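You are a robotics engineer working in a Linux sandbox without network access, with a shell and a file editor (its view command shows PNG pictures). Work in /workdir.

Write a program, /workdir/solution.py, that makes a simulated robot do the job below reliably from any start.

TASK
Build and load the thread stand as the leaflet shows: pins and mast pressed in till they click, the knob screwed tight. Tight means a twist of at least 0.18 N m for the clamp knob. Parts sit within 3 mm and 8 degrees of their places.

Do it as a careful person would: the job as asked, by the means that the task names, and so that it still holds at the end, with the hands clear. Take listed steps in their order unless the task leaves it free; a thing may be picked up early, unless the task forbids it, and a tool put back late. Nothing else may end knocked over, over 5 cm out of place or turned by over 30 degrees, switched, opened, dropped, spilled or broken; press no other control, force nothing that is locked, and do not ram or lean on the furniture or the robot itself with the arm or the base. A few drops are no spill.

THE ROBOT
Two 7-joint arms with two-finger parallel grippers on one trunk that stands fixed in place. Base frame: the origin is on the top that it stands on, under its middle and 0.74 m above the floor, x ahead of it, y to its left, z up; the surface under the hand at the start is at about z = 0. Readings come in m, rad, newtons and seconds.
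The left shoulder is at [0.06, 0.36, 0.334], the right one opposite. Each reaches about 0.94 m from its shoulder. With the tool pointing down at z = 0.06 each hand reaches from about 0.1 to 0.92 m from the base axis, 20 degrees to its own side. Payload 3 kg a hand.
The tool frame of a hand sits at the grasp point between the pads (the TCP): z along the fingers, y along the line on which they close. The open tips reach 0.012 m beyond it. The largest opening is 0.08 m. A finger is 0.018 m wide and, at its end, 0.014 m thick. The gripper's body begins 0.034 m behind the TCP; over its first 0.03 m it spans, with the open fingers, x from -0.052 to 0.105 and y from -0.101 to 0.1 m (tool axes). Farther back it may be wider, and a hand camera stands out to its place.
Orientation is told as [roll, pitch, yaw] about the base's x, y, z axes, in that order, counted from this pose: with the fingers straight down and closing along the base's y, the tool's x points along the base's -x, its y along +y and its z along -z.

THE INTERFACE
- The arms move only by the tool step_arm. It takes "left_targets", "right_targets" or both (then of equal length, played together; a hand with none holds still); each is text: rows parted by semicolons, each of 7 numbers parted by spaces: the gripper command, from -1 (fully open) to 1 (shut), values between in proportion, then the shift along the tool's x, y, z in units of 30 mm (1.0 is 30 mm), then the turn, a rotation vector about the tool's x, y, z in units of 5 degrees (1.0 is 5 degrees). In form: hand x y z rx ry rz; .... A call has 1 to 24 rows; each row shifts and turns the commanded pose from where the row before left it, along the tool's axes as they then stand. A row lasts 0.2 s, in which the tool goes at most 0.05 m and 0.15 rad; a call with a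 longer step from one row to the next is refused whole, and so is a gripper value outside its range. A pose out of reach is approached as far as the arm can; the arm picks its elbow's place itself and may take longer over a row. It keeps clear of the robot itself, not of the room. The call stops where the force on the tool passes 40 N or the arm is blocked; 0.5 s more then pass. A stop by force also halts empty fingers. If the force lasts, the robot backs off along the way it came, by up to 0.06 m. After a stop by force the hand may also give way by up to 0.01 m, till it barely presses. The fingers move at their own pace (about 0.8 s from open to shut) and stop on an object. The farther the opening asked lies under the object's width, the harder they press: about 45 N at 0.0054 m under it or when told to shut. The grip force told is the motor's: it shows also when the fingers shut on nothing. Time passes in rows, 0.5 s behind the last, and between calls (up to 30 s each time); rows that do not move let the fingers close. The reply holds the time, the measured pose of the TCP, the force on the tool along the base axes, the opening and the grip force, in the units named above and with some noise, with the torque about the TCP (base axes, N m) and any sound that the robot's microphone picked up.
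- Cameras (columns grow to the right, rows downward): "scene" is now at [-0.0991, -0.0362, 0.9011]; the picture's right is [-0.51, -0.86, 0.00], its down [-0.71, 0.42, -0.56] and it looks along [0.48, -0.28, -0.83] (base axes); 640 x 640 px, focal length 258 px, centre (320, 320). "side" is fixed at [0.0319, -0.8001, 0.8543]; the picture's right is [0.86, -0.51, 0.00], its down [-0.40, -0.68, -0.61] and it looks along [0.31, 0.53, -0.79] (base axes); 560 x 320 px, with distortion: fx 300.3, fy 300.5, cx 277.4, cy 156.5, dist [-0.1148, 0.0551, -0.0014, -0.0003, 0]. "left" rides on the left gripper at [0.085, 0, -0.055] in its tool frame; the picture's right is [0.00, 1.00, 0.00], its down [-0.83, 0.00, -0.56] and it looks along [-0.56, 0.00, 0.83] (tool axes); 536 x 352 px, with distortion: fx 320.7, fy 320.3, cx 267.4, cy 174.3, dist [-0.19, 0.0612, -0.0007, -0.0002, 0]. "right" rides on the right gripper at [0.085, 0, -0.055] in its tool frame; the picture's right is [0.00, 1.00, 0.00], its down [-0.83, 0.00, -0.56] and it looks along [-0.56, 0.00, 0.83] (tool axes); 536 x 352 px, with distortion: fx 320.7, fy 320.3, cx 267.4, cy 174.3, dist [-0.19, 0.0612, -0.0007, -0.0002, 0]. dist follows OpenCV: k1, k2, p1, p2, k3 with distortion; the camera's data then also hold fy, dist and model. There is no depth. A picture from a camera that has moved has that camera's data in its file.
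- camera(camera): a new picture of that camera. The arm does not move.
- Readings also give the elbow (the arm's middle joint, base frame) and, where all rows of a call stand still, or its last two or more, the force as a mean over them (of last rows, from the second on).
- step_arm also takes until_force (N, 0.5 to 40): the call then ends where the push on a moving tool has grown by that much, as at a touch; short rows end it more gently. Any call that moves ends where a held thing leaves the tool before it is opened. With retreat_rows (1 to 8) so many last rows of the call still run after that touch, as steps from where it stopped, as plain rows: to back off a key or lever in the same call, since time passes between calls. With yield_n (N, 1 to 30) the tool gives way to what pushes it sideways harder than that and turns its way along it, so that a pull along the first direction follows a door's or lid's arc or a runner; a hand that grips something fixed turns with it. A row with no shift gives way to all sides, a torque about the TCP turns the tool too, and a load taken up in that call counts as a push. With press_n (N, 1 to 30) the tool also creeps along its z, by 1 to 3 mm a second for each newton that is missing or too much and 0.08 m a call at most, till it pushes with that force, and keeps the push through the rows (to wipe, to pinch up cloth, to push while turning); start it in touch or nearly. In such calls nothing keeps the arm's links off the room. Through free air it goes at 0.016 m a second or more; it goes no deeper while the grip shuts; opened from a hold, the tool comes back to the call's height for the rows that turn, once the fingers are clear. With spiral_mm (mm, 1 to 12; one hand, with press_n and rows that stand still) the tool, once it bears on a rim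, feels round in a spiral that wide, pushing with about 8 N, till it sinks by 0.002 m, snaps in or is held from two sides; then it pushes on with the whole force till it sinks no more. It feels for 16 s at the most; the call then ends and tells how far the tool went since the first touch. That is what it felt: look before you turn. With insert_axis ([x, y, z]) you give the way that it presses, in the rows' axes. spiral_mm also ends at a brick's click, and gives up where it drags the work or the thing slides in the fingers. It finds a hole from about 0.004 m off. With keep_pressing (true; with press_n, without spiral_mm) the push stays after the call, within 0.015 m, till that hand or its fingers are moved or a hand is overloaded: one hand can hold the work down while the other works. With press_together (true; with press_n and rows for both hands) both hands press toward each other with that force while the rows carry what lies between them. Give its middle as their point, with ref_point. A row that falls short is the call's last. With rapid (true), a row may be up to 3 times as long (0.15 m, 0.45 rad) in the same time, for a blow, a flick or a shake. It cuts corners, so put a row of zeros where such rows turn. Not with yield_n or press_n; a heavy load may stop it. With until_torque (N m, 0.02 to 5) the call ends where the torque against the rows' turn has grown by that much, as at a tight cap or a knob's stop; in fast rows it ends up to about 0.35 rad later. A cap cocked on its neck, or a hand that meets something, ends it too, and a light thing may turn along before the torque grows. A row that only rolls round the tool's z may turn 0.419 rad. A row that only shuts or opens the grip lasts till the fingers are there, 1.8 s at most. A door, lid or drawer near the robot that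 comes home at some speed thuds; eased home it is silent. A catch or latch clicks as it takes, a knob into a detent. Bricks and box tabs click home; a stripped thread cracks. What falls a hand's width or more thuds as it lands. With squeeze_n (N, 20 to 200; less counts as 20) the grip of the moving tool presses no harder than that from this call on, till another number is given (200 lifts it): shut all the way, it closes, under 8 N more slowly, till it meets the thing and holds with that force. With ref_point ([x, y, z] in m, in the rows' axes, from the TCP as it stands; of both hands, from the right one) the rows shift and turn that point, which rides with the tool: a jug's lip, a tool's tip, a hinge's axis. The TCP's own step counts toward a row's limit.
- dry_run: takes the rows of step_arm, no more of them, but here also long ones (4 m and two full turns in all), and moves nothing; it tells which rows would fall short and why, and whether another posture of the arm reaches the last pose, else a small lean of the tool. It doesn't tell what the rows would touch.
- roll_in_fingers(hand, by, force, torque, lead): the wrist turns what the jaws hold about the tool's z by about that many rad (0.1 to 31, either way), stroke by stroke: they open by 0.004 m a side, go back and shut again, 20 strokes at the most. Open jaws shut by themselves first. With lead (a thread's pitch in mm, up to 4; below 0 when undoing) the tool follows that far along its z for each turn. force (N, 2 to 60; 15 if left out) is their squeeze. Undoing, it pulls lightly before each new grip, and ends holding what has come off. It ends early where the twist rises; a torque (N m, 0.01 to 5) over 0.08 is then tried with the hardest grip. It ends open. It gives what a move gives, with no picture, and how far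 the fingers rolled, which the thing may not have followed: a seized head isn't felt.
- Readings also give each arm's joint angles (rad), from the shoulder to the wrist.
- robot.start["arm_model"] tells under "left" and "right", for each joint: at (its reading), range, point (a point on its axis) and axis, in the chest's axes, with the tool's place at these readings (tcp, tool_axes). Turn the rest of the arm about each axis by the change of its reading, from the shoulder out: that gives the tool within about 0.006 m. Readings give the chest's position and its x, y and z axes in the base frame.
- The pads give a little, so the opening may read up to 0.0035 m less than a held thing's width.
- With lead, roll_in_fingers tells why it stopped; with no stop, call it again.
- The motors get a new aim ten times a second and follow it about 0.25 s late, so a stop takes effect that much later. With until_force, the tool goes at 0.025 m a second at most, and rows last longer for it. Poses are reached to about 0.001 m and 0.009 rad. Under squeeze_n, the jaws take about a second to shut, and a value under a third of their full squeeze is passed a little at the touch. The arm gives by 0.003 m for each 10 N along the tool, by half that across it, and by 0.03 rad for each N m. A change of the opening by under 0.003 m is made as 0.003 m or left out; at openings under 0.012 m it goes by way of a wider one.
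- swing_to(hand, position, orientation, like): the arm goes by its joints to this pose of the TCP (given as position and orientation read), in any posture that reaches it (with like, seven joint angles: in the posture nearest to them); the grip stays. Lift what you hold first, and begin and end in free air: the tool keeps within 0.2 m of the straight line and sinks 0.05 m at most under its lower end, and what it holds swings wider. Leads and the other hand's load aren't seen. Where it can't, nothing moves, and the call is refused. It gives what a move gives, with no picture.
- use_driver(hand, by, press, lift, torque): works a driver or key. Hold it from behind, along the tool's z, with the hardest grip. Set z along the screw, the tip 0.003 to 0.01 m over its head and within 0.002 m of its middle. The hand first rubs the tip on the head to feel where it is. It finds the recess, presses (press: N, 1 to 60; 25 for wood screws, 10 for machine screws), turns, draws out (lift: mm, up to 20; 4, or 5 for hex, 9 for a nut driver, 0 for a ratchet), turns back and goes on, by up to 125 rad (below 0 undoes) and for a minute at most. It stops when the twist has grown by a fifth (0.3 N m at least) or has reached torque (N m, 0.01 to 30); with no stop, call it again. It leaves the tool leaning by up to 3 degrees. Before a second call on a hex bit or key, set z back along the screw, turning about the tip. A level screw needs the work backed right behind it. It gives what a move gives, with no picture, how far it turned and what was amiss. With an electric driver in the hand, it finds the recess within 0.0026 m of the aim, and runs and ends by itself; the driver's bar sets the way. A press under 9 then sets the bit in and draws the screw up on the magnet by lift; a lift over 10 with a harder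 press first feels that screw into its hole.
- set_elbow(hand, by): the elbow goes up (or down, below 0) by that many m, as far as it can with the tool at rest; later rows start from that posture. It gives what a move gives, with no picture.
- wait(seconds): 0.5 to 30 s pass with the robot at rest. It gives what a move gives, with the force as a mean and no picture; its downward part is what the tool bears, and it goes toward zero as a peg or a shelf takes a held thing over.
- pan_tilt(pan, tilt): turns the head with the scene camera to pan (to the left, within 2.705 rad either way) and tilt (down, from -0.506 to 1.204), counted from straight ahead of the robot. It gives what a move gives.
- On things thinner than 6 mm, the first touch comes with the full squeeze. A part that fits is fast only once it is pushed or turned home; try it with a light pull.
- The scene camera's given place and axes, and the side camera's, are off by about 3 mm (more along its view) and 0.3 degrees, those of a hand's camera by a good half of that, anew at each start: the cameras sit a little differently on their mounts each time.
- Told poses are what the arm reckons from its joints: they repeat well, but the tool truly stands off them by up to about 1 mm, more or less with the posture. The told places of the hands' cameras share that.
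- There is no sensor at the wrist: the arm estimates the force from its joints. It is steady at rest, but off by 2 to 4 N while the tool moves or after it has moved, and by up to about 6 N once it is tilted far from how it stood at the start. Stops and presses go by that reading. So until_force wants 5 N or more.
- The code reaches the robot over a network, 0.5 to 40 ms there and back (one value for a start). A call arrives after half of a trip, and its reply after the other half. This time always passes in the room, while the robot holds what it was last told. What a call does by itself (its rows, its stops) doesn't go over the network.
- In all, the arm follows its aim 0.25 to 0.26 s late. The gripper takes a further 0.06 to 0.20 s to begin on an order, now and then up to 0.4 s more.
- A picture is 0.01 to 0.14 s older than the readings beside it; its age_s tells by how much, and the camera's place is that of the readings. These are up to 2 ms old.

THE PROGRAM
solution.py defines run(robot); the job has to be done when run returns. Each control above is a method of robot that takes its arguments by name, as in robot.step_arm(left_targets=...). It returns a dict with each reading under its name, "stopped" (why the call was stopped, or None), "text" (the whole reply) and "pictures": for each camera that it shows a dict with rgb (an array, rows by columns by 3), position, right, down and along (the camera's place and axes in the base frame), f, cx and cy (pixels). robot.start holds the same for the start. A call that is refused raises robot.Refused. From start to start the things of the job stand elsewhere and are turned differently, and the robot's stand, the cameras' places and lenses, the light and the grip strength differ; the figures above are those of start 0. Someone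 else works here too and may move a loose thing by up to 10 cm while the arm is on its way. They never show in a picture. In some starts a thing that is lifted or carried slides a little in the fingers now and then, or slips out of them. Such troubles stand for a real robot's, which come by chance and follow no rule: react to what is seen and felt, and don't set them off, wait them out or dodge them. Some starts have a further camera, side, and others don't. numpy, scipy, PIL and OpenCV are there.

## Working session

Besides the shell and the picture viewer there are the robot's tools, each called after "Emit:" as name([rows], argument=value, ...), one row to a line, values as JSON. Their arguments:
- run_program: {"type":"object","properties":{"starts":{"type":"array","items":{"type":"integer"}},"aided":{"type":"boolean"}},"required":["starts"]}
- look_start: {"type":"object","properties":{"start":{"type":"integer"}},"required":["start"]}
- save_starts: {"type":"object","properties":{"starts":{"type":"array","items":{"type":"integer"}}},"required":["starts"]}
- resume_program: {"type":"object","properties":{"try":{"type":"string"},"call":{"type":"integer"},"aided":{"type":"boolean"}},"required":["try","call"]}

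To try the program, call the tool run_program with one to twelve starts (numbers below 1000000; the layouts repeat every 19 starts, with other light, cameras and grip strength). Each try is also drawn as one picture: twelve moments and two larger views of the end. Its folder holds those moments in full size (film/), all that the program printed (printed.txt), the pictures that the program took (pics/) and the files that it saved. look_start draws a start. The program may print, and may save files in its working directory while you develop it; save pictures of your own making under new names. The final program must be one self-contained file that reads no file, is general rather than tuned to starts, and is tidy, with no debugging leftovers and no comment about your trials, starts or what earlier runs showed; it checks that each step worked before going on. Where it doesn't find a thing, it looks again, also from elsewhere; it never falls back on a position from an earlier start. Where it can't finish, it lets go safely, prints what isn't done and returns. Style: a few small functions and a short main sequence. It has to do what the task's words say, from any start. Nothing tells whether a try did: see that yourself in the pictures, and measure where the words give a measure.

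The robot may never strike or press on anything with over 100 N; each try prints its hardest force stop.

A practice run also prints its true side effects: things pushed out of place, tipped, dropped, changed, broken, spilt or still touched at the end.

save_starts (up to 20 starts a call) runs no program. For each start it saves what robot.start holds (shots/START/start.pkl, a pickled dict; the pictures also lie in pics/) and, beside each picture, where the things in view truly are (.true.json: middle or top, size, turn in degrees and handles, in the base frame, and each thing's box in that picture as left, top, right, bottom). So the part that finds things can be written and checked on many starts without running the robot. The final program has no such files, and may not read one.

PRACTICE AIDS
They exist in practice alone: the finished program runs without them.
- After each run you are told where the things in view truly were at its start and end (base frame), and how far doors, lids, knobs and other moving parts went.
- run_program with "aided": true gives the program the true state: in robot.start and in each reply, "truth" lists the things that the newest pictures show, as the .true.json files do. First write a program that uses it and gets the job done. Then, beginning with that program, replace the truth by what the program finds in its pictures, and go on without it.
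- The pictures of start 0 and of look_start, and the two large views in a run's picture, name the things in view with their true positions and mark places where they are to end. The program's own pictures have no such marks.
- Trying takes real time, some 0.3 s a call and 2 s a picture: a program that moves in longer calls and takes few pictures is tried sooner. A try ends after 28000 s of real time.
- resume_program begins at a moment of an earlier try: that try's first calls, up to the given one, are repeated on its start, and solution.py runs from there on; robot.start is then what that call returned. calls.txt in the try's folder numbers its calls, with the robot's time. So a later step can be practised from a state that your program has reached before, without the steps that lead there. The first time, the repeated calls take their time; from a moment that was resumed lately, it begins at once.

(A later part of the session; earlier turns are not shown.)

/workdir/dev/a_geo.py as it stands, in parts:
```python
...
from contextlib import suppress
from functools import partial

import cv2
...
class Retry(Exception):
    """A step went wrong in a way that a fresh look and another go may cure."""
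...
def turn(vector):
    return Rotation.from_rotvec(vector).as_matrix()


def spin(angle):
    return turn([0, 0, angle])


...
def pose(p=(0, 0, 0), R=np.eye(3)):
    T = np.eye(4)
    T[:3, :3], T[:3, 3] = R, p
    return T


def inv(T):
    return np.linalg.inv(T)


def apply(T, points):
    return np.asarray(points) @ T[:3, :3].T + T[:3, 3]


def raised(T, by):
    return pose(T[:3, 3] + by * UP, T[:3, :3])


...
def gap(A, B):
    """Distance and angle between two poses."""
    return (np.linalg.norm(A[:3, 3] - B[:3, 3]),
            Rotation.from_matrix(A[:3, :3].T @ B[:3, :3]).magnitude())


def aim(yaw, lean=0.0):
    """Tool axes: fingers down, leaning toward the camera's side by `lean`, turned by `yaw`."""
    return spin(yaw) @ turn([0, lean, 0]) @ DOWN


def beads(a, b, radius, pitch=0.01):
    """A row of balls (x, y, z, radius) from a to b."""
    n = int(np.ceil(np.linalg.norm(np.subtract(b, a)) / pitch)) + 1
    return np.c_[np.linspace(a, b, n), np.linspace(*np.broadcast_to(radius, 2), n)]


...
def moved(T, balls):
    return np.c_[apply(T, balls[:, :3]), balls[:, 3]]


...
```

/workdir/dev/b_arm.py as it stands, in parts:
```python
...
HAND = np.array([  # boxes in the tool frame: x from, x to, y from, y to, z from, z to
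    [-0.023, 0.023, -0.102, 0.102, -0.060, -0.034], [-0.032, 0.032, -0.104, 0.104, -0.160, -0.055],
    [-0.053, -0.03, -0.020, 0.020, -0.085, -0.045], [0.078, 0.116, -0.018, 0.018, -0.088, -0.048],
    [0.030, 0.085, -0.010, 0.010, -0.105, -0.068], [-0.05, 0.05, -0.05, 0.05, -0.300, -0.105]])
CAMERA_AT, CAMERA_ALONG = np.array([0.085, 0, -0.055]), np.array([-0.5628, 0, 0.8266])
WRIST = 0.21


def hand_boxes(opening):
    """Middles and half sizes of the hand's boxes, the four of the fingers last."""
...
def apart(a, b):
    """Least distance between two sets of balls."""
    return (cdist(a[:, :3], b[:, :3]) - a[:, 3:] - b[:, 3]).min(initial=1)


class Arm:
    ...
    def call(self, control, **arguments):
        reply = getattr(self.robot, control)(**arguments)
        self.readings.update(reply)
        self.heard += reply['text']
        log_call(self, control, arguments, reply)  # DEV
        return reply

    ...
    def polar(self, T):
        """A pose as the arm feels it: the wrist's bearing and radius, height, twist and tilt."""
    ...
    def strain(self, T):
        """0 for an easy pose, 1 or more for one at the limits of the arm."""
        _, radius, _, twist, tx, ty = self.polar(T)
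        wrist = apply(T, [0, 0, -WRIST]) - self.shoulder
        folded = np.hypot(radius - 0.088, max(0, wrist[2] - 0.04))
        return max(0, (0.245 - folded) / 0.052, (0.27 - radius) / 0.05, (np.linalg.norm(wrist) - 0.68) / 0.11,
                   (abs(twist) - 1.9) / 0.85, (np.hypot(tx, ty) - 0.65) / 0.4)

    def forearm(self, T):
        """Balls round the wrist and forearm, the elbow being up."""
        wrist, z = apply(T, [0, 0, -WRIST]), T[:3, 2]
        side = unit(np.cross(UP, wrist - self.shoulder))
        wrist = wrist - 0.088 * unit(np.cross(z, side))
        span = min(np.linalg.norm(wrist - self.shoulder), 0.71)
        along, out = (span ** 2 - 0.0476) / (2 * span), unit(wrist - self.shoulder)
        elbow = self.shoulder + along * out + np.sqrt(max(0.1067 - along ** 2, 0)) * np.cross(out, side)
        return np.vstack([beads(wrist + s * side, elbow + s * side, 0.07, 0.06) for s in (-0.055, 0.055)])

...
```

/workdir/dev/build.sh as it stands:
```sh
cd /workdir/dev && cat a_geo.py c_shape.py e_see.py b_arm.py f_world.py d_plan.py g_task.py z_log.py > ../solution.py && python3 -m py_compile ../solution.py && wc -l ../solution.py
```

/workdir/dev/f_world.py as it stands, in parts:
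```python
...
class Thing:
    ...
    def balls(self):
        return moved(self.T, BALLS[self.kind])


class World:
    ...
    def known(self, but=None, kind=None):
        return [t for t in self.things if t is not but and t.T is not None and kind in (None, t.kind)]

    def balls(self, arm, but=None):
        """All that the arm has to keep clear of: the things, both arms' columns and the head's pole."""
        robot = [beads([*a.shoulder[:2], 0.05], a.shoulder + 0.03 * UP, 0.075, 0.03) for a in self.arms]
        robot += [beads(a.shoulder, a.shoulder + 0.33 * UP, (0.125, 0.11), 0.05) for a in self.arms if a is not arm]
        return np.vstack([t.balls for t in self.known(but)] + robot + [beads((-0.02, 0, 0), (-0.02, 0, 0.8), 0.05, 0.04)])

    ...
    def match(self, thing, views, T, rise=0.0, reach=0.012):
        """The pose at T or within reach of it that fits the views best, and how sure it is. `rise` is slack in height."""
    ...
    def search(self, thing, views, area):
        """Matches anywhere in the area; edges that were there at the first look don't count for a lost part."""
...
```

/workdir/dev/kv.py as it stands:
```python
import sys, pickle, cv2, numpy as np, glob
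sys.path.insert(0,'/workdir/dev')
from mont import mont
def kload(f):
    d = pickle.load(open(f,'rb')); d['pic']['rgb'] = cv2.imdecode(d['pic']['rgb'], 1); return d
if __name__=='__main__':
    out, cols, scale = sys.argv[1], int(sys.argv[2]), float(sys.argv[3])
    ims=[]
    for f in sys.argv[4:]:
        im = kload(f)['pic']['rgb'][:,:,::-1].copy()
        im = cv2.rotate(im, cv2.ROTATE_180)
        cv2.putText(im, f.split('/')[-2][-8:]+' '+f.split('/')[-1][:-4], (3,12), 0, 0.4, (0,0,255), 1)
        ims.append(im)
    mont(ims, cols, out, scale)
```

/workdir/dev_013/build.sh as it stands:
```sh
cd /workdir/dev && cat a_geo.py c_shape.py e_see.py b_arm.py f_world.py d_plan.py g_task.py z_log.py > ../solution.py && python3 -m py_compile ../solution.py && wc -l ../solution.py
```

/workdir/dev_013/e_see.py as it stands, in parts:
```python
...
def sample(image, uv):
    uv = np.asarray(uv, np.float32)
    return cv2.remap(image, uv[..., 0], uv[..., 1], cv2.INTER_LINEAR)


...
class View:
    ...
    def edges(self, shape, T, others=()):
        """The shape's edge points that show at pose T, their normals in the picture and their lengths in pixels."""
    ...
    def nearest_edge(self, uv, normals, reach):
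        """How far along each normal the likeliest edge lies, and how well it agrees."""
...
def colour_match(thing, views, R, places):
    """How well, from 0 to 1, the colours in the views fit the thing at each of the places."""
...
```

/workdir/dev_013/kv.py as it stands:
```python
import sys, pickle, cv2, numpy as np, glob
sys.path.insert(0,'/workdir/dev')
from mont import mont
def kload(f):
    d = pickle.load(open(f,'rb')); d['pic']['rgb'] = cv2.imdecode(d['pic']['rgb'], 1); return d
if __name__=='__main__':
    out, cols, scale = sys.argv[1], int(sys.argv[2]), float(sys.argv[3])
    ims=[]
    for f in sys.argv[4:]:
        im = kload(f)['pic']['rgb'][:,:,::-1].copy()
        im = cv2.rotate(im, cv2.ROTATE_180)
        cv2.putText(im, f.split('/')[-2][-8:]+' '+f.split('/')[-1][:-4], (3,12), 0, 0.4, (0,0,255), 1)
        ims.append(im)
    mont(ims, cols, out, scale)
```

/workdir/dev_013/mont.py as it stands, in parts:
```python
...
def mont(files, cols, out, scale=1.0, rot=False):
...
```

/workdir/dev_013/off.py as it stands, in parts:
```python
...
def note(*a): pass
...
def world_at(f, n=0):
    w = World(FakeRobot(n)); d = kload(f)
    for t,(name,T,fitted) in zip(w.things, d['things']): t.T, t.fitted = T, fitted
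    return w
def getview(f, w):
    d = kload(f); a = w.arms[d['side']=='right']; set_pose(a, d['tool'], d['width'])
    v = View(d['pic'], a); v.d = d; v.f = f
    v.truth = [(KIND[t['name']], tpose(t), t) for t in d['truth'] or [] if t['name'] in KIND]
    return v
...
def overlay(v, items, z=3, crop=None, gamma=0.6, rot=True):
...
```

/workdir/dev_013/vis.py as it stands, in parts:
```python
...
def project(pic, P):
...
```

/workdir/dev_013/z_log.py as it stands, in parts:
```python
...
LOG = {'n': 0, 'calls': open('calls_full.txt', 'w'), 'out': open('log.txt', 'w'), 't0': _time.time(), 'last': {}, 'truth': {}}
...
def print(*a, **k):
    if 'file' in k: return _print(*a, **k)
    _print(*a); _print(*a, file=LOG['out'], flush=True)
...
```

View /workdir/v/mastfoot.png

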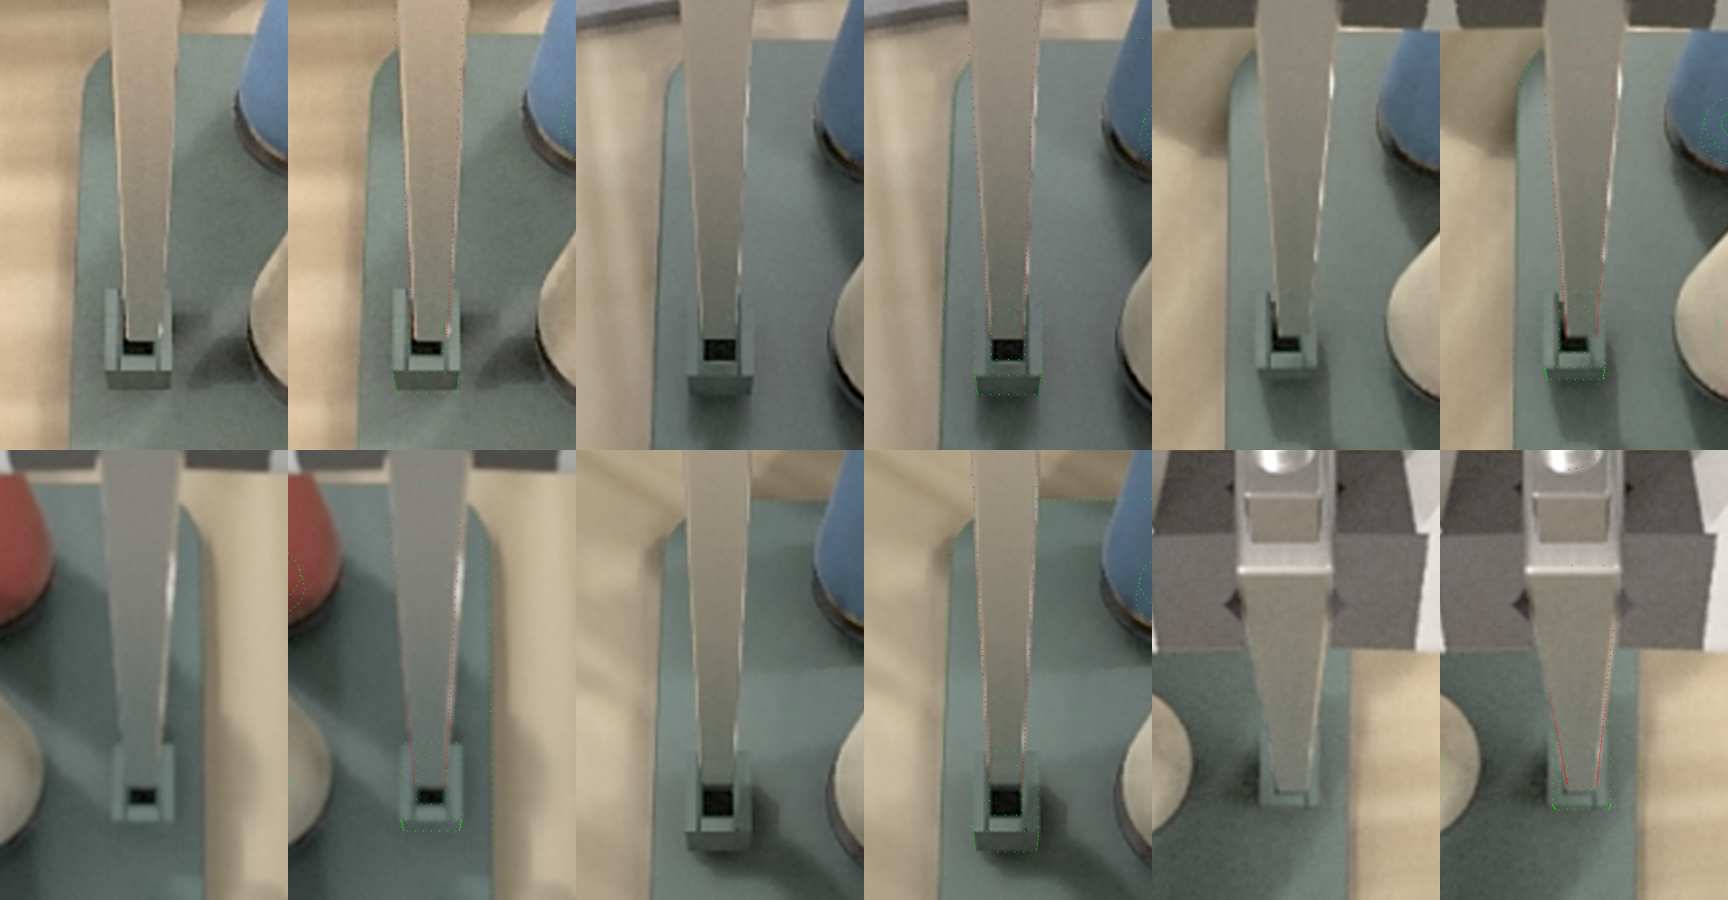

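```bash
cd /workdir; rm -rf dev_014; cp -r dev dev_014; python3 - <<'E'
s=open('dev/b_arm.py').read()
a=s.index("        return max(0, (0.245 - folded)"); b=s.index("    def forearm")
s=s[:a]+'''        return max(0, (0.245 - folded) / 0.07, (0.27 - radius) / 0.065, (np.linalg.norm(wrist) - 0.68) / 0.11,
                   (abs(twist) - 1.9) / 0.85, (np.hypot(tx, ty) - 0.65) / 0.4)

'''+s[b:]
a=s.index("        return np.vstack([beads(wrist + s * side")
s=s[:a]+'''        return np.vstack([beads(wrist + s * side, elbow + s * side, 0.06, 0.06) for s in (-0.04, 0.04)])

    def clearance(self, T, opening, balls, load=None):
        """Least distance from the arm at T, and from the balls of its load, to the table and the room's balls."""
        middle, half = hand_boxes(opening)
        near = balls[np.linalg.norm(balls[:, :3] - apply(T, [0, 0, -0.1]), axis=1) < 0.3]
        tall = balls[(balls[:, 2] > 0.07) & (np.linalg.norm(balls[:, :2] - self.shoulder[:2], axis=1) > 0.01)]
        local = (near[:, :3] - T[:3, 3]) @ T[:3, :3]
        hand = np.linalg.norm(np.maximum(np.abs(local[:, None] - middle) - half, 0), axis=2) - near[:, 3:]
        lowest = (apply(T, middle)[:, 2] - half @ np.abs(T[2, :3]))[:len(HAND)].min() - 0.005
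        return min(hand.min(initial=1), lowest, apart(self.forearm(T), tall), 1 if load is None else apart(moved(T, load), balls))

    def sweep(self, corners, pitch):
        """Poses from the first corner through the others, round the shoulder, the wrist twisting the way that it can."""
        for A, B in zip(corners, corners[1:]):
            a, b = self.polar(A), self.polar(B)
            n = int(max(gap(A, B)[0], np.abs(b - a)[3:].max() / 4) / pitch) + 1
            yield from map(self.from_polar, np.linspace(a, b, n + 1)[1:])

    def ways(self, A, B):
        """Corners between A and B: up, over and down, the lowest first; then with a bend drawn at random near each end."""
        for z in np.arange(max(A[2, 3], B[2, 3]), 0.48, 0.02):
            yield [raised(T, z - T[2, 3]) for T in (A, B)]
        for _ in range(400):
            z = CHANCE.uniform(0.15, 0.46)
            top, brink = (raised(T, CHANCE.uniform(0, max(0, z - T[2, 3]))) for T in (A, B))
            bends = [v * [1, 1, 0, 1, *[CHANCE.random()] * 2] + [CHANCE.normal(0, 0.15), CHANCE.uniform(-0.06, 0.14), z, 0, 0, 0]
                     for v in map(self.polar, (A, B))]
            yield [top, *map(self.from_polar, bends), brink]

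    def routes(self, A, B, balls, opening, load=None):
        """Those ways from A to B that keep clear of the balls, even if the load should slide down a little."""
        def free(corners, pitch, margin):
            return all(self.strain(T) < limit and self.clearance(T, opening, balls, load) > margin for T in self.sweep(corners, pitch))

        load = None if load is None else np.vstack([load, load - [*SLIDE * A[2, :3], 0]])
        start, end = (min(0.006, self.clearance(T, opening, balls, load) - 0.003) for T in (A, B))
        limit = max(1, self.strain(A), self.strain(B)) + 0.05
        for way in self.ways(A, B):
            if (free(way[-1:] * 2, 1, 0.018) and free(way[:1] + way, 0.03, 0.018)
                    and free([A, way[0]], 0.03, start) and free([way[-1], B], 0.03, end)):
                yield way + [B]

    def rows(self, way, step, angle):
        """The rows that lead through the poses, each with the pose at its end."""
        grip, A = np.clip(1 - self.opening / 0.04, -1, 1), self.command
        for B in way:
            shift, vector = B[:3, 3] - A[:3, 3], Rotation.from_matrix(A[:3, :3].T @ B[:3, :3]).as_rotvec()
            n = int(max(np.linalg.norm(shift) / step, np.linalg.norm(vector) / angle)) + 1
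            for _ in range(n):
                row = ' '.join('%.5f' % v for v in (grip, *shift @ A[:3, :3] / n / 0.03, *np.degrees(vector) / n / 5))
                A = pose(A[:3, 3] + shift / n, A[:3, :3] @ turn(vector / n))
                yield row, A

    def reaches(self, corners):
        """Whether the robot's own dry run finds the way through the corners in reach and clear of itself."""
        ways = (list(self.sweep([self.command] + corners, 0.06 * 1.3 ** k)) for k in range(20))
        rows = self.rows(next(way for way in ways if len(way) <= 24), 2.0, 3.2)
        try:
            reply = self.robot.dry_run(**{self.side + '_targets': ';'.join(row for row, _ in rows)})
        except self.robot.Refused:
            note('refused')  # DEV
            return False
        note('dry', self.side, reply['text'][:150]) if 'short' in reply['text'] else 0  # DEV
        return 'short' not in reply['text']

    def follow(self, way, step=0.045, **options):
        """Moves through the poses, till it is stopped or falls short; returns the last reply."""
        rows = list(self.rows(way, step, 0.14))
        for i in range(0, len(rows), 24):
            texts, poses = zip(*rows[i:i + 24])
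            reply = self.call('step_arm', **{self.side + '_targets': ';'.join(texts)}, **options)
            if reply['stopped'] or not close(self.pose, poses[-1], 0.015, 0.08):
                break
        on_course = not reply['stopped'] and 'press_n' not in options and close(self.pose, way[-1], 0.006, 0.05)
        self.command = way[-1] if on_course else self.pose
        if 'left the tool' in (reply['stopped'] or ''):
            raise Retry('it slipped out of the fingers')
        return reply

    def move(self, way, step=0.045):
        reply = self.follow(way, step)
        if reply['stopped'] or not close(self.pose, way[-1], 0.015, 0.08):
            raise Retry('the %s arm did not get there (%s)' % (self.side, reply['stopped'] or 'out of reach'))

    def settle(self, T, tip=(0, 0, 0)):
        """Goes straight to a near pose, and takes out what error remains at the point `tip` of the tool's frame."""
        self.move([T], 0.02)
        for _ in range(4):
            self.call('wait', seconds=0.5)
            error = apply(T, tip) - apply(self.pose, tip)
            if np.linalg.norm(error[:2]) < 0.0004 and abs(error[2]) < 0.001:
                break
            self.move([pose(T[:3, 3] + 0.8 * error, T[:3, :3])])
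            self.command = T

    def sink(self, depth, force=6):
        """Goes down by `depth` or till it bears on something; tells whether it does."""
        return bool(self.follow([raised(self.command, -depth)], 0.005, until_force=force)['stopped'])

    def grip(self, opening, **options):
        self.opening = opening
        return self.follow([self.command], **options)

    def press(self, force, **options):
        return self.follow([self.command] * 5, press_n=force, insert_axis=list(-self.command[2, :3]), **options)
'''
s=s.replace("WRIST = 0.21\n","WRIST, SLIDE = 0.21, 0.018\nCHANCE = np.random.default_rng(0)\n")
open('dev/b_arm.py','w').write(s)
s=open('dev/a_geo.py').read()
s=s.replace("from functools import partial\n","from functools import lru_cache, partial\nfrom itertools import islice\n")
s=s.replace('''def aim(yaw''','''def close(A, B, distance, angle=4):
    return bool(np.all(np.less(gap(A, B), (distance, angle))))


def aim(yaw''')
open('dev/a_geo.py','w').write(s)
E
grep -n "wait\|step_arm" runs/014_start132/calls_full.txt | sed -n 20,60p | cut -c1-200
```

```text
30:83.7 step_arm left {} [0.4895, 0.3081, 0.3598] [0.0, 0.005, -1.772] [0.0, 0.4, 1.4] 0.0799 0.0 [0.382, -0.382, -0.237, 2.388, -0.103, 1.127, -1.566] [0.0271, 0.3939, 0.6569] []
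31:88.2 step_arm left {} [0.2106, -0.0063, 0.2788] [0.0, -0.002, 2.218] [2.0, -0.9, 2.9] 0.0799 0.1 [1.173, -0.393, 0.007, 2.628, 0.003, 0.909, -2.889] [0.042, 0.4012, 0.658] []
33:91.9 step_arm left {} [0.2104, -0.0066, 0.2783] [0.0, 0.005, -2.67] [2.9, 0.1, 0.0] 0.0799 0.0 [0.948, -0.403, 0.234, 2.628, 0.11, 0.909, -1.574] [0.015, 0.39, 0.6561] []
35:94.9 step_arm left {} [0.2106, -0.0065, 0.2786] [0.0, 0.004, -1.264] [2.1, -1.1, 1.2] 0.0799 0.1 [0.712, -0.435, 0.464, 2.62, 0.237, 0.932, -0.267] [-0.0139, 0.3751, 0.6518] []
37:97.9 step_arm left {} [0.2108, -0.0064, 0.2786] [0.004, -0.002, 0.136] [0.0, -0.6, 1.4] 0.0799 0.1 [0.464, -0.508, 0.707, 2.611, 0.389, 0.97, 1.012] [-0.0521, 0.3559, 0.641] []
39:133.2 step_arm left {} [0.2873, -0.2547, 0.138] [-0.002, 0.008, -2.363] [0.7, -0.1, 0.1] 0.032 0.1 [0.653, 0.675, 0.641, 1.772, -0.518, 0.873, -0.831] [0.2281, 0.169, 0.539] []
41:134.2 step_arm left {} [0.2863, -0.255, 0.1071] [-0.002, 0.008, -2.361] [0.3, -0.8, 2.0] 0.032 0.0 [0.677, 0.728, 0.607, 1.766, -0.552, 0.829, -0.808] [0.234, 0.1599, 0.5251] []
42:135.2 wait left {'seconds': 0.5} [0.2863, -0.255, 0.1075] [-0.002, 0.007, -2.361] [0.3, -0.8, 1.9] 0.032 0.0 [0.677, 0.728, 0.609, 1.768, -0.552, 0.827, -0.81] [0.234, 0.1599, 0.5251] []
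43:136.0 step_arm left {} [0.2889, -0.2542, 0.1112] [0.005, 0.001, -2.353] [1.9, -0.1, 0.2] 0.032 0.0 [0.668, 0.719, 0.611, 1.775, -0.548, 0.819, -0.806] [0.2339, 0.1619, 0.5271] []
44:137.0 wait left {'seconds': 0.5} [0.2889, -0.2541, 0.111] [0.005, 0.001, -2.353] [1.7, 0.0, 0.2] 0.032 0.0 [0.668, 0.719, 0.611, 1.775, -0.548, 0.82, -0.806] [0.2339, 0.1619, 0.5271] []
45:137.7 step_arm left {} [0.2891, -0.2542, 0.1091] [-0.002, 0.008, -2.363] [2.3, 0.1, 1.0] 0.032 0.0 [0.672, 0.724, 0.609, 1.766, -0.55, 0.831, -0.815] [0.234, 0.161, 0.526] []
46:138.7 wait left {'seconds': 0.5} [0.289, -0.2543, 0.1094] [-0.002, 0.007, -2.361] [2.3, 0.2, 1.0] 0.032 0.0 [0.672, 0.724, 0.609, 1.766, -0.55, 0.831, -0.815] [0.234, 0.161, 0.526] []
47:139.4 step_arm left {} [0.288, -0.2541, 0.1106] [0.005, 0.002, -2.353] [2.5, -0.1, -0.2] 0.032 0.0 [0.67, 0.719, 0.611, 1.777, -0.55, 0.817, -0.805] [0.2339, 0.1619, 0.5268] []
48:141.3 step_arm left {'until_force': 10} [0.2882, -0.2548, 0.0798] [0.005, 0.002, -2.353] [2.4, -0.5, 3.1] 0.032 0.0 [0.695, 0.775, 0.576, 1.763, -0.581, 0.777, -0.787] [0.2394, 0.1519, 0.5112] []
49:142.5 step_arm left {'squeeze_n': 200} [0.2882, -0.2549, 0.0798] [0.005, 0.002, -2.353] [2.5, -0.8, 3.1] 0.0101 41.7 [0.695, 0.775, 0.576, 1.763, -0.581, 0.777, -0.787] [0.2394, 0.1519, 0.5112] []
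50:143.8 step_arm left {} [0.288, -0.2543, 0.1196] [0.005, 0.002, -2.354] [0.8, -2.6, -0.8] 0.0101 41.1 [0.665, 0.703, 0.618, 1.777, -0.536, 0.833, -0.812] [0.232, 0.1648, 0.5319] []
51:147.1 step_arm left {} [0.2984, 0.0062, 0.1207] [0.005, -0.003, -1.651] [0.5, 0.4, 1.2] 0.0101 40.4 [0.265, 0.093, 0.688, 2.646, -0.147, 0.421, -0.567] [0.1358, 0.2851, 0.6431] []
53:148.0 step_arm left {} [0.2985, 0.0062, 0.1113] [0.005, -0.003, -1.649] [0.8, 0.9, 2.0] 0.0101 41.3 [0.276, 0.129, 0.663, 2.642, -0.209, 0.4, -0.522] [0.147, 0.2821, 0.639] []
54:149.6 step_arm left {'until_force': 6} [0.2984, 0.0064, 0.095] [0.005, -0.003, -1.649] [2.9, -1.8, -0.5] 0.0101 40.6 [0.309, 0.188, 0.609, 2.634, -0.316, 0.361, -0.443] [0.166, 0.2768, 0.6321] ["st
55:151.1 step_arm left {'press_n': 13, 'insert_axis': [np.float64(0.0029999955000020243), np.float64(-0.004999956666803332), np.float64(0.9999830000856662)]} [0.2988, 0.0058, 0.0916] [0.005, 0.002, -1
56:152.6 step_arm left {'press_n': 18, 'insert_axis': [np.float64(-0.0019999986666669346), np.float64(-0.004999969166737709), np.float64(0.9999855000517084)]} [0.299, 0.0054, 0.0875] [0.007, 0.002, -1
57:153.9 step_arm left {} [0.299, 0.0054, 0.0874] [0.005, 0.002, -1.647] [1.0, -1.9, 2.7] 0.032 0.0 [0.333, 0.218, 0.578, 2.623, -0.363, 0.356, -0.405] [0.1742, 0.2731, 0.6278] []
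58:155.1 step_arm left {} [0.2981, 0.0061, 0.1424] [-0.002, -0.003, -1.647] [0.0, -3.0, -0.1] 0.032 0.1 [0.25, 0.01, 0.726, 2.644, -0.007, 0.489, -0.667] [0.1101, 0.291, 0.649] []
60:160.4 step_arm left {} [0.2271, -0.2541, 0.1361] [-0.002, 0.401, -0.262] [1.9, -0.9, 1.5] 0.032 0.1 [0.756, 0.712, 0.559, 1.667, -0.026, 1.075, 0.993] [0.2187, 0.1499, 0.5281] []
62:161.4 step_arm left {} [0.2274, -0.2542, 0.1065] [-0.009, 0.401, -0.265] [2.2, 0.4, 2.2] 0.032 0.0 [0.766, 0.761, 0.541, 1.67, -0.038, 1.021, 0.981] [0.224, 0.1429, 0.5139] []
63:162.4 wait left {'seconds': 0.5} [0.2273, -0.2541, 0.1064] [-0.009, 0.4, -0.266] [2.2, 0.5, 2.2] 0.032 0.0 [0.766, 0.759, 0.541, 1.672, -0.04, 1.021, 0.981] [0.224, 0.1429, 0.5139] []
64:163.2 step_arm left {} [0.2286, -0.2548, 0.1103] [0.0, 0.403, -0.262] [1.6, 0.4, 1.3] 0.032 0.1 [0.77, 0.759, 0.539, 1.656, -0.04, 1.044, 0.986] [0.2241, 0.1419, 0.5139] []
65:165.1 step_arm left {'until_force': 10} [0.2294, -0.255, 0.0801] [0.0, 0.403, -0.262] [2.9, 0.3, 2.2] 0.032 0.0 [0.785, 0.813, 0.52, 1.648, -0.056, 1.0, 0.979] [0.2279, 0.1339, 0.499] []
66:166.2 step_arm left {'squeeze_n': 200} [0.2294, -0.255, 0.0802] [0.0, 0.403, -0.262] [2.9, 0.3, 2.3] 0.0101 40.4 [0.785, 0.813, 0.52, 1.648, -0.056, 1.0, 0.979] [0.2279, 0.1339, 0.499] []
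67:167.5 step_arm left {} [0.2293, -0.2542, 0.12] [0.0, 0.403, -0.262] [2.8, -0.9, -1.3] 0.0101 40.6 [0.747, 0.749, 0.565, 1.658, -0.052, 1.058, 0.997] [0.2249, 0.1469, 0.5179] []
68:170.8 step_arm left {} [0.2155, 0.014, 0.122] [0.0, 0.401, -1.653] [-0.2, -1.0, -0.9] 0.0101 41.2 [0.428, 0.133, 0.768, 2.532, -0.333, 0.909, -0.185] [0.1281, 0.2661, 0.639] []
70:171.7 step_arm left {} [0.2144, 0.0132, 0.1123] [0.0, 0.401, -1.653] [0.6, 0.4, 0.2] 0.0101 40.8 [0.436, 0.171, 0.756, 2.529, -0.37, 0.894, -0.154] [0.1382, 0.2609, 0.6352] []
71:172.7 wait left {'seconds': 0.5} [0.2145, 0.0132, 0.1124] [0.0, 0.401, -1.653] [0.6, 0.4, 0.1] 0.0101 40.8 [0.436, 0.169, 0.756, 2.529, -0.37, 0.894, -0.154] [0.1382, 0.2609, 0.6352] []
72:173.4 step_arm left {} [0.2135, 0.0122, 0.112] [0.0, 0.401, -1.653] [1.3, 0.9, -0.5] 0.0101 41.1 [0.438, 0.173, 0.757, 2.527, -0.37, 0.895, -0.15] [0.1389, 0.2609, 0.635] []
73:174.9 step_arm left {'until_force': 6} [0.2146, 0.0127, 0.0989] [0.0, 0.4, -1.651] [0.6, -1.0, 0.6] 0.0097 40.8 [0.449, 0.22, 0.735, 2.524, -0.421, 0.873, -0.113] [0.152, 0.254, 0.6291] ["stopped i
74:178.9 step_arm left {'press_n': 8, 'insert_axis': [np.float64(-0.38941834230865047), np.float64(2.7755575615628914e-17), np.float64(0.9210609940028849)], 'spiral_mm': 3} [0.215, 0.0123, 0.0892] [-0
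75:179.8 step_arm left {'until_force': 6} [0.2152, 0.0124, 0.088] [-0.002, 0.401, -1.651] [1.0, -0.7, -0.7] 0.0097 41.3 [0.463, 0.26, 0.714, 2.515, -0.459, 0.859, -0.084] [0.162, 0.249, 0.6229] ["stop
76:181.0 step_arm left {} [0.215, 0.0123, 0.0891] [-0.002, 0.401, -1.651] [0.8, -0.4, 0.5] 0.0317 0.1 [0.461, 0.257, 0.716, 2.515, -0.456, 0.86, -0.087] [0.1621, 0.2491, 0.6241] []
77:182.3 step_arm left {} [0.2142, 0.012, 0.1505] [-0.002, 0.4, -1.651] [2.1, -0.6, 0.4] 0.0317 0.2 [0.421, 0.038, 0.792, 2.525, -0.23, 0.97, -0.265] [0.1, 0.2778, 0.6481] []
79:188.6 step_arm left {} [0.348, -0.255, 0.1395] [-0.007, 0.396, 2.353] [1.2, -0.3, -0.2] 0.0317 0.0 [0.447, 0.703, 0.738, 1.887, -1.161, 0.574, -1.993] [0.2621, 0.2021, 0.535] []
81:189.6 step_arm left {} [0.3491, -0.2548, 0.11] [-0.005, 0.396, 2.356] [1.1, -2.3, 2.6] 0.0317 0.0 [0.466, 0.764, 0.707, 1.864, -1.239, 0.557, -1.937] [0.2718, 0.1931, 0.519] []
```

```bash
cd /workdir; python3 - <<'E'
s=open('dev/b_arm.py').read()
a=s.index("    def settle("); b=s.index("    def grip(")
s=s[:a]+'''    def descend(self, T, heights, force=6, tip=(0, 0, 0)):
        """Comes down through these heights over T till it bears on something, each step taking out the last one's error
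        at the point `tip` of the tool's frame."""
        for goal in (raised(T, height) for height in heights):
            if self.follow([goal], 0.005, until_force=force)['stopped']:
                break
            error = apply(self.pose, tip) - apply(goal, tip)
            note('  step', 1000 * error) if LOG.get('steps') else 0  # DEV
            self.command = pose(goal[:3, 3] + error, goal[:3, :3])
        self.command = pose(self.pose[:3, 3], self.command[:3, :3])

'''+s[b:]
open('dev/b_arm.py','w').write(s)
E
cat > dev/t9.py <<'E'
exec(open('/workdir/dev/off.py').read())
import re, collections
res=collections.defaultdict(list); rng=np.random.default_rng(0)
for run in sorted(glob.glob('/workdir/runs/014_*')):
    lines=[l for l in open(run+'/log.txt') if ' see k' in l]
    cnt=collections.Counter(re.search(r'see (k\d+)',l).group(1) for l in lines)
    for l in lines:
        k,name=re.search(r'see (k\d+) ([a-z ]+?) (\d|nothing|-)',l).groups()[:2]
        if cnt[k]>1: continue
        f=run+'/'+k+'.pkl'; w=world_at(f); v=getview(f,w); v.arm.mount=v.d['mount']
        p=np.array(eval(re.findall(r'\[[-\d., e]+\]',l.split(name,1)[1])[0]))
        th=min([t for t in w.known() if t.name==name],key=lambda t:np.linalg.norm(t.T[:3,3]-p))
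        others=[(t.shape,t.T) for t in w.known(th)]
        def sc(T):
            T,s=w.match(th,[v],T,reach=0.006); c=colour_match(th,[v],T[:3,:3],T[None,:3,3])[0]
            return s/max(min(1,2*c),1e-3),c
        s,c=sc(th.T); a=rng.uniform(0,6.28); T2=pose(th.T[:3,3]+rng.uniform(.02,.07)*spin(a)[:,0],th.T[:3,:3]); s2,c2=sc(T2)
        res[th.kind+('*' if th.T[2,3]>0.0115 and th.kind!='guide' or th.T[2,3]>.1 else '')].append((s,c,s2,c2,run[-3:]+k))
for k,r in res.items():
    r.sort()
    print(k,len(r),'true',' '.join('%.2f/%.1f'%x[:2] for x in r[:7]),r[0][4],'med %.2f'%r[len(r)//2][0],'| mincol %.2f'%min(x[1] for x in r),'| false',' '.join('%.2f/%.1f'%x[2:4] for x in sorted(r,key=lambda x:-x[2])[:5]))
E
python3 dev/t9.py
```

```text
Traceback (most recent call last):
  File "/workdir/dev/t9.py", line 12, in <module>
    th=min([t for t in w.known() if t.name==name],key=lambda t:np.linalg.norm(t.T[:3,3]-p))
ValueError: min() iterable argument is empty
```

```bash
cd /workdir; sed -i 's/        th=min(\[t for t in w.known() if t.name==name\]/        if not [t for t in w.known() if t.name==name]: continue\n&/' dev/t9.py; python3 dev/t9.py
```

```text
pin 25 true 0.33/1.0 0.34/1.0 0.37/1.0 0.38/1.0 0.39/1.0 0.40/1.0 0.41/1.0 123k018 med 0.45 | mincol 1.00 | false 0.56/1.0 0.21/1.0 0.18/1.0 0.17/1.0 0.17/1.0
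base 81 true 0.30/0.3 0.42/0.7 0.44/0.6 0.45/0.7 0.47/0.6 0.48/0.8 0.48/0.5 121k054 med 0.64 | mincol 0.07 | false 0.42/0.2 0.39/0.1 0.31/0.6 0.28/0.5 0.28/0.3
pin* 24 true 0.28/1.0 0.31/1.0 0.38/1.0 0.40/1.0 0.42/1.0 0.44/1.0 0.45/1.0 132k023 med 0.49 | mincol 1.00 | false 0.37/1.0 0.18/1.0 0.17/1.0 0.14/1.0 0.14/1.0
holder 24 true 0.45/0.7 0.50/0.7 0.54/0.8 0.54/0.6 0.56/0.6 0.57/0.8 0.57/0.6 117k030 med 0.59 | mincol 0.32 | false 0.12/0.3 0.12/0.4 0.10/0.3 0.09/0.0 0.09/0.2
holder* 24 true 0.32/0.5 0.33/0.7 0.36/0.6 0.40/0.6 0.41/0.8 0.42/0.6 0.43/0.5 117k035 med 0.48 | mincol 0.36 | false 0.16/0.4 0.14/0.4 0.12/0.1 0.10/0.3 0.10/0.2
cone 23 true 0.29/0.6 0.29/0.6 0.30/0.6 0.33/0.6 0.33/0.6 0.33/0.7 0.34/0.7 123k036 med 0.35 | mincol 0.46 | false 0.23/0.3 0.21/0.8 0.19/0.2 0.12/0.5 0.11/0.7
cone* 21 true 0.29/0.6 0.33/0.7 0.35/0.7 0.35/0.6 0.35/0.6 0.35/0.5 0.35/0.6 123k041 med 0.37 | mincol 0.50 | false 0.14/0.3 0.13/0.3 0.13/0.8 0.12/0.4 0.12/0.2
mast 12 true 0.05/1.0 0.10/1.0 0.40/1.0 0.40/1.0 0.45/1.0 0.47/1.0 0.49/1.0 121k086 med 0.49 | mincol 1.00 | false 0.32/1.0 0.20/1.0 0.15/1.0 0.15/1.0 0.13/1.0
mast* 12 true 0.12/1.0 0.13/1.0 0.16/1.0 0.39/1.0 0.41/1.0 0.42/1.0 0.42/1.0 128k071 med 0.42 | mincol 1.00 | false 0.23/1.0 0.22/1.0 0.19/1.0 0.17/1.0 0.13/1.0
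guide 10 true 0.78/0.8 0.79/0.7 0.79/0.7 0.79/0.6 0.81/0.9 0.81/0.7 0.83/0.9 132k067 med 0.81 | mincol 0.64 | false 0.43/0.2 0.40/0.9 0.37/0.3 0.36/0.2 0.35/0.5
guide* 6 true 0.66/0.4 0.72/0.9 0.78/0.7 0.78/0.9 0.79/0.8 0.80/0.8 114k062 med 0.78 | mincol 0.44 | false 0.41/0.0 0.31/0.0 0.31/0.2 0.28/0.2 0.12/0.1
knob 24 true 0.35/0.9 0.42/0.9 0.44/0.8 0.45/0.4 0.47/0.4 0.48/0.9 0.50/0.9 123k074 med 0.52 | mincol 0.37 | false 0.18/0.1 0.16/0.1 0.11/0.2 0.11/0.3 0.09/0.3
knob* 2 true 0.48/0.9 0.51/0.8 132k073 med 0.51 | mincol 0.80 | false 0.18/0.1 0.11/0.5
```

```bash
cd /workdir; cat > dev/t8.py <<'E'
exec(open('/workdir/dev/off.py').read())
ims=[]
for f,kind in [('014_start121/k054','base'),('014_start128/k059','mast'),('014_start128/k071','mast'),('014_start123/k036','cone')]:
    f='/workdir/runs/'+f+'.pkl'; w=world_at(f); v=getview(f,w); v.arm.mount=v.d['mount']
    items=[]
    for m in w.known(kind=kind):
        p,n,l=v.edges(m.shape,m.T,[(t.shape,t.T) for t in w.known(m)])
        if len(p): items.append(v.project(apply(inv(v.pose)@m.T,p)))
    im=overlay(v,[],z=2,rot=False)
    for q in np.vstack(items): cv2.circle(im,tuple(((q+.5)*2).astype(int).tolist()),1,(0,0,255),-1)
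    ims.append(cv2.rotate(im,cv2.ROTATE_180))
mont(ims,2,'/workdir/v/low.png',0.8)
E
python3 dev/t8.py
```

```text
(no output)
```

View /workdir/v/low.png

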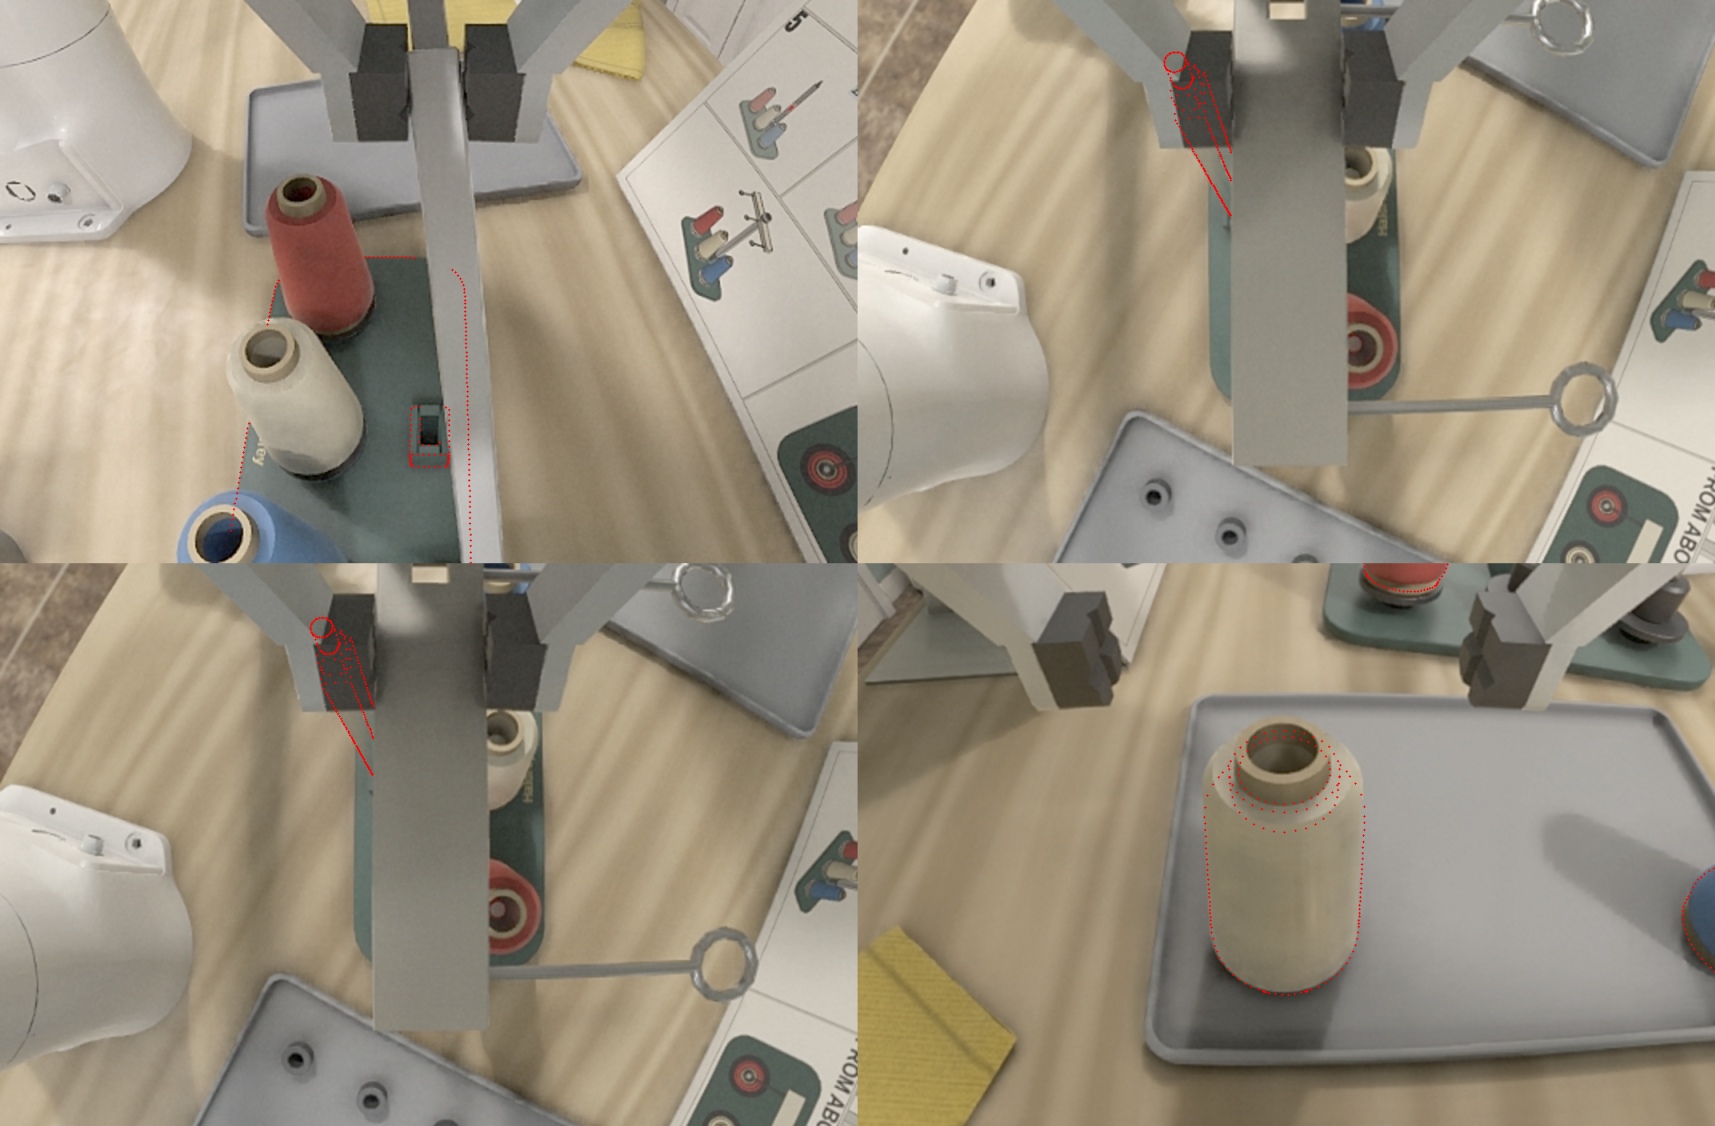

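```bash
cd /workdir; cat > dev/t10.py <<'E'
exec(open('/workdir/dev/off.py').read())
import re, collections
acc=collections.defaultdict(lambda: np.zeros(4))
for run in sorted(glob.glob('/workdir/runs/014_*')):
    lines=[l for l in open(run+'/log.txt') if ' see k' in l]
    cnt=collections.Counter(re.search(r'see (k\d+)',l).group(1) for l in lines)
    for l in lines:
        k,name=re.search(r'see (k\d+) ([a-z ]+?) (\d|nothing|-)',l).groups()[:2]
        if cnt[k]>1 or name.split()[-1] not in ('cone','holder','knob'): continue
        f=run+'/'+k+'.pkl'; w=world_at(f); v=getview(f,w); v.arm.mount=v.d['mount']
        p=np.array(eval(re.findall(r'\[[-\d., e]+\]',l.split(name,1)[1])[0]))
        c=[t for t in w.known() if t.name==name]
        if not c: continue
        th=min(c,key=lambda t:np.linalg.norm(t.T[:3,3]-p))
        T,s=w.match(th,[v],th.T,reach=0.006)
        P,n,ln=v.edges(th.shape,T,[(t.shape,t.T) for t in w.known(th)]); uv=v.project(apply(inv(v.pose)@T,P))
        ln=ln*(sample(v.free,uv[None])[0]>.99); off,m=v.nearest_edge(uv,n,1); off3,m3=v.nearest_edge(uv,n,4)
        out=np.sign(((v.project(apply(inv(v.pose)@T,P*[1.01,1.01,1]))-uv)*n).sum(1))
        for q,a,b,o,b3 in zip(P,ln,m,off3*out,m3):
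            zs=np.array([0,.003,.0046,.011,.0165,.03,.0813,.0865,.0885,.096]); ring_=np.abs(zs-q[2]).min()<1e-5
            key=(th.kind,'ring' if ring_ else 'side',round(q[2],4) if ring_ else round(q[2]*100)/100,round(np.hypot(*q[:2]),3) if ring_ else 0)
            acc[key]+=[a,a*b,a*b3*o,a*b3]
for k in sorted(acc):
    a=acc[k]; print(k,'len %.0f merit %.2f offset px %.2f'%(a[0],a[1]/max(a[0],1),a[2]/max(a[3],1)))
E
python3 dev/t10.py
```

```text
('cone', 'ring', np.float64(0.0), np.float64(0.025)) len 852 merit 0.71 offset px -0.21
('cone', 'ring', np.float64(0.011), np.float64(0.028)) len 4084 merit 0.76 offset px 0.10
('cone', 'ring', np.float64(0.0813), np.float64(0.021)) len 2562 merit 0.31 offset px 0.95
('cone', 'ring', np.float64(0.0865), np.float64(0.018)) len 558 merit 0.06 offset px 0.98
('cone', 'ring', np.float64(0.0885), np.float64(0.013)) len 3737 merit 0.17 offset px -0.73
('cone', 'ring', np.float64(0.096), np.float64(0.011)) len 6872 merit 0.24 offset px 1.19
('cone', 'ring', np.float64(0.096), np.float64(0.013)) len 8313 merit 0.21 offset px -0.88
('cone', 'side', 0.0, 0) len 139 merit 0.65 offset px 0.10
('cone', 'side', 0.01, 0) len 341 merit 0.70 offset px 0.14
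('cone', 'side', 0.02, 0) len 837 merit 0.70 offset px 0.15
('cone', 'side', 0.03, 0) len 689 merit 0.76 offset px 0.14
('cone', 'side', 0.04, 0) len 1014 merit 0.79 offset px 0.10
('cone', 'side', 0.05, 0) len 841 merit 0.82 offset px 0.07
('cone', 'side', 0.06, 0) len 919 merit 0.82 offset px -0.06
('cone', 'side', 0.07, 0) len 1365 merit 0.79 offset px -0.21
('cone', 'side', 0.08, 0) len 1063 merit 0.57 offset px -0.01
('cone', 'side', 0.09, 0) len 1434 merit 0.10 offset px -1.54
('holder', 'ring', np.float64(0.0), np.float64(0.028)) len 5894 merit 0.61 offset px -0.52
('holder', 'ring', np.float64(0.0046), np.float64(0.015)) len 3940 merit 0.38 offset px -0.08
('holder', 'ring', np.float64(0.0046), np.float64(0.028)) len 13252 merit 0.61 offset px 0.04
('holder', 'ring', np.float64(0.03), np.float64(0.005)) len 2458 merit 0.79 offset px 0.01
('holder', 'ring', np.float64(0.03), np.float64(0.013)) len 7386 merit 0.57 offset px 0.33
('holder', 'side', 0.0, 0) len 384 merit 0.62 offset px -0.39
('holder', 'side', 0.01, 0) len 885 merit 0.52 offset px 0.43
('holder', 'side', 0.02, 0) len 977 merit 0.28 offset px 1.44
('holder', 'side', 0.03, 0) len 709 merit 0.39 offset px 0.47
('knob', 'ring', np.float64(0.003), np.float64(0.014)) len 2033 merit 0.39 offset px -0.74
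('knob', 'ring', np.float64(0.0165), np.float64(0.014)) len 4777 merit 0.67 offset px -0.06
('knob', 'side', 0.0, 0) len 173 merit 0.74 offset px 0.35
('knob', 'side', 0.01, 0) len 562 merit 0.80 offset px 0.28
```

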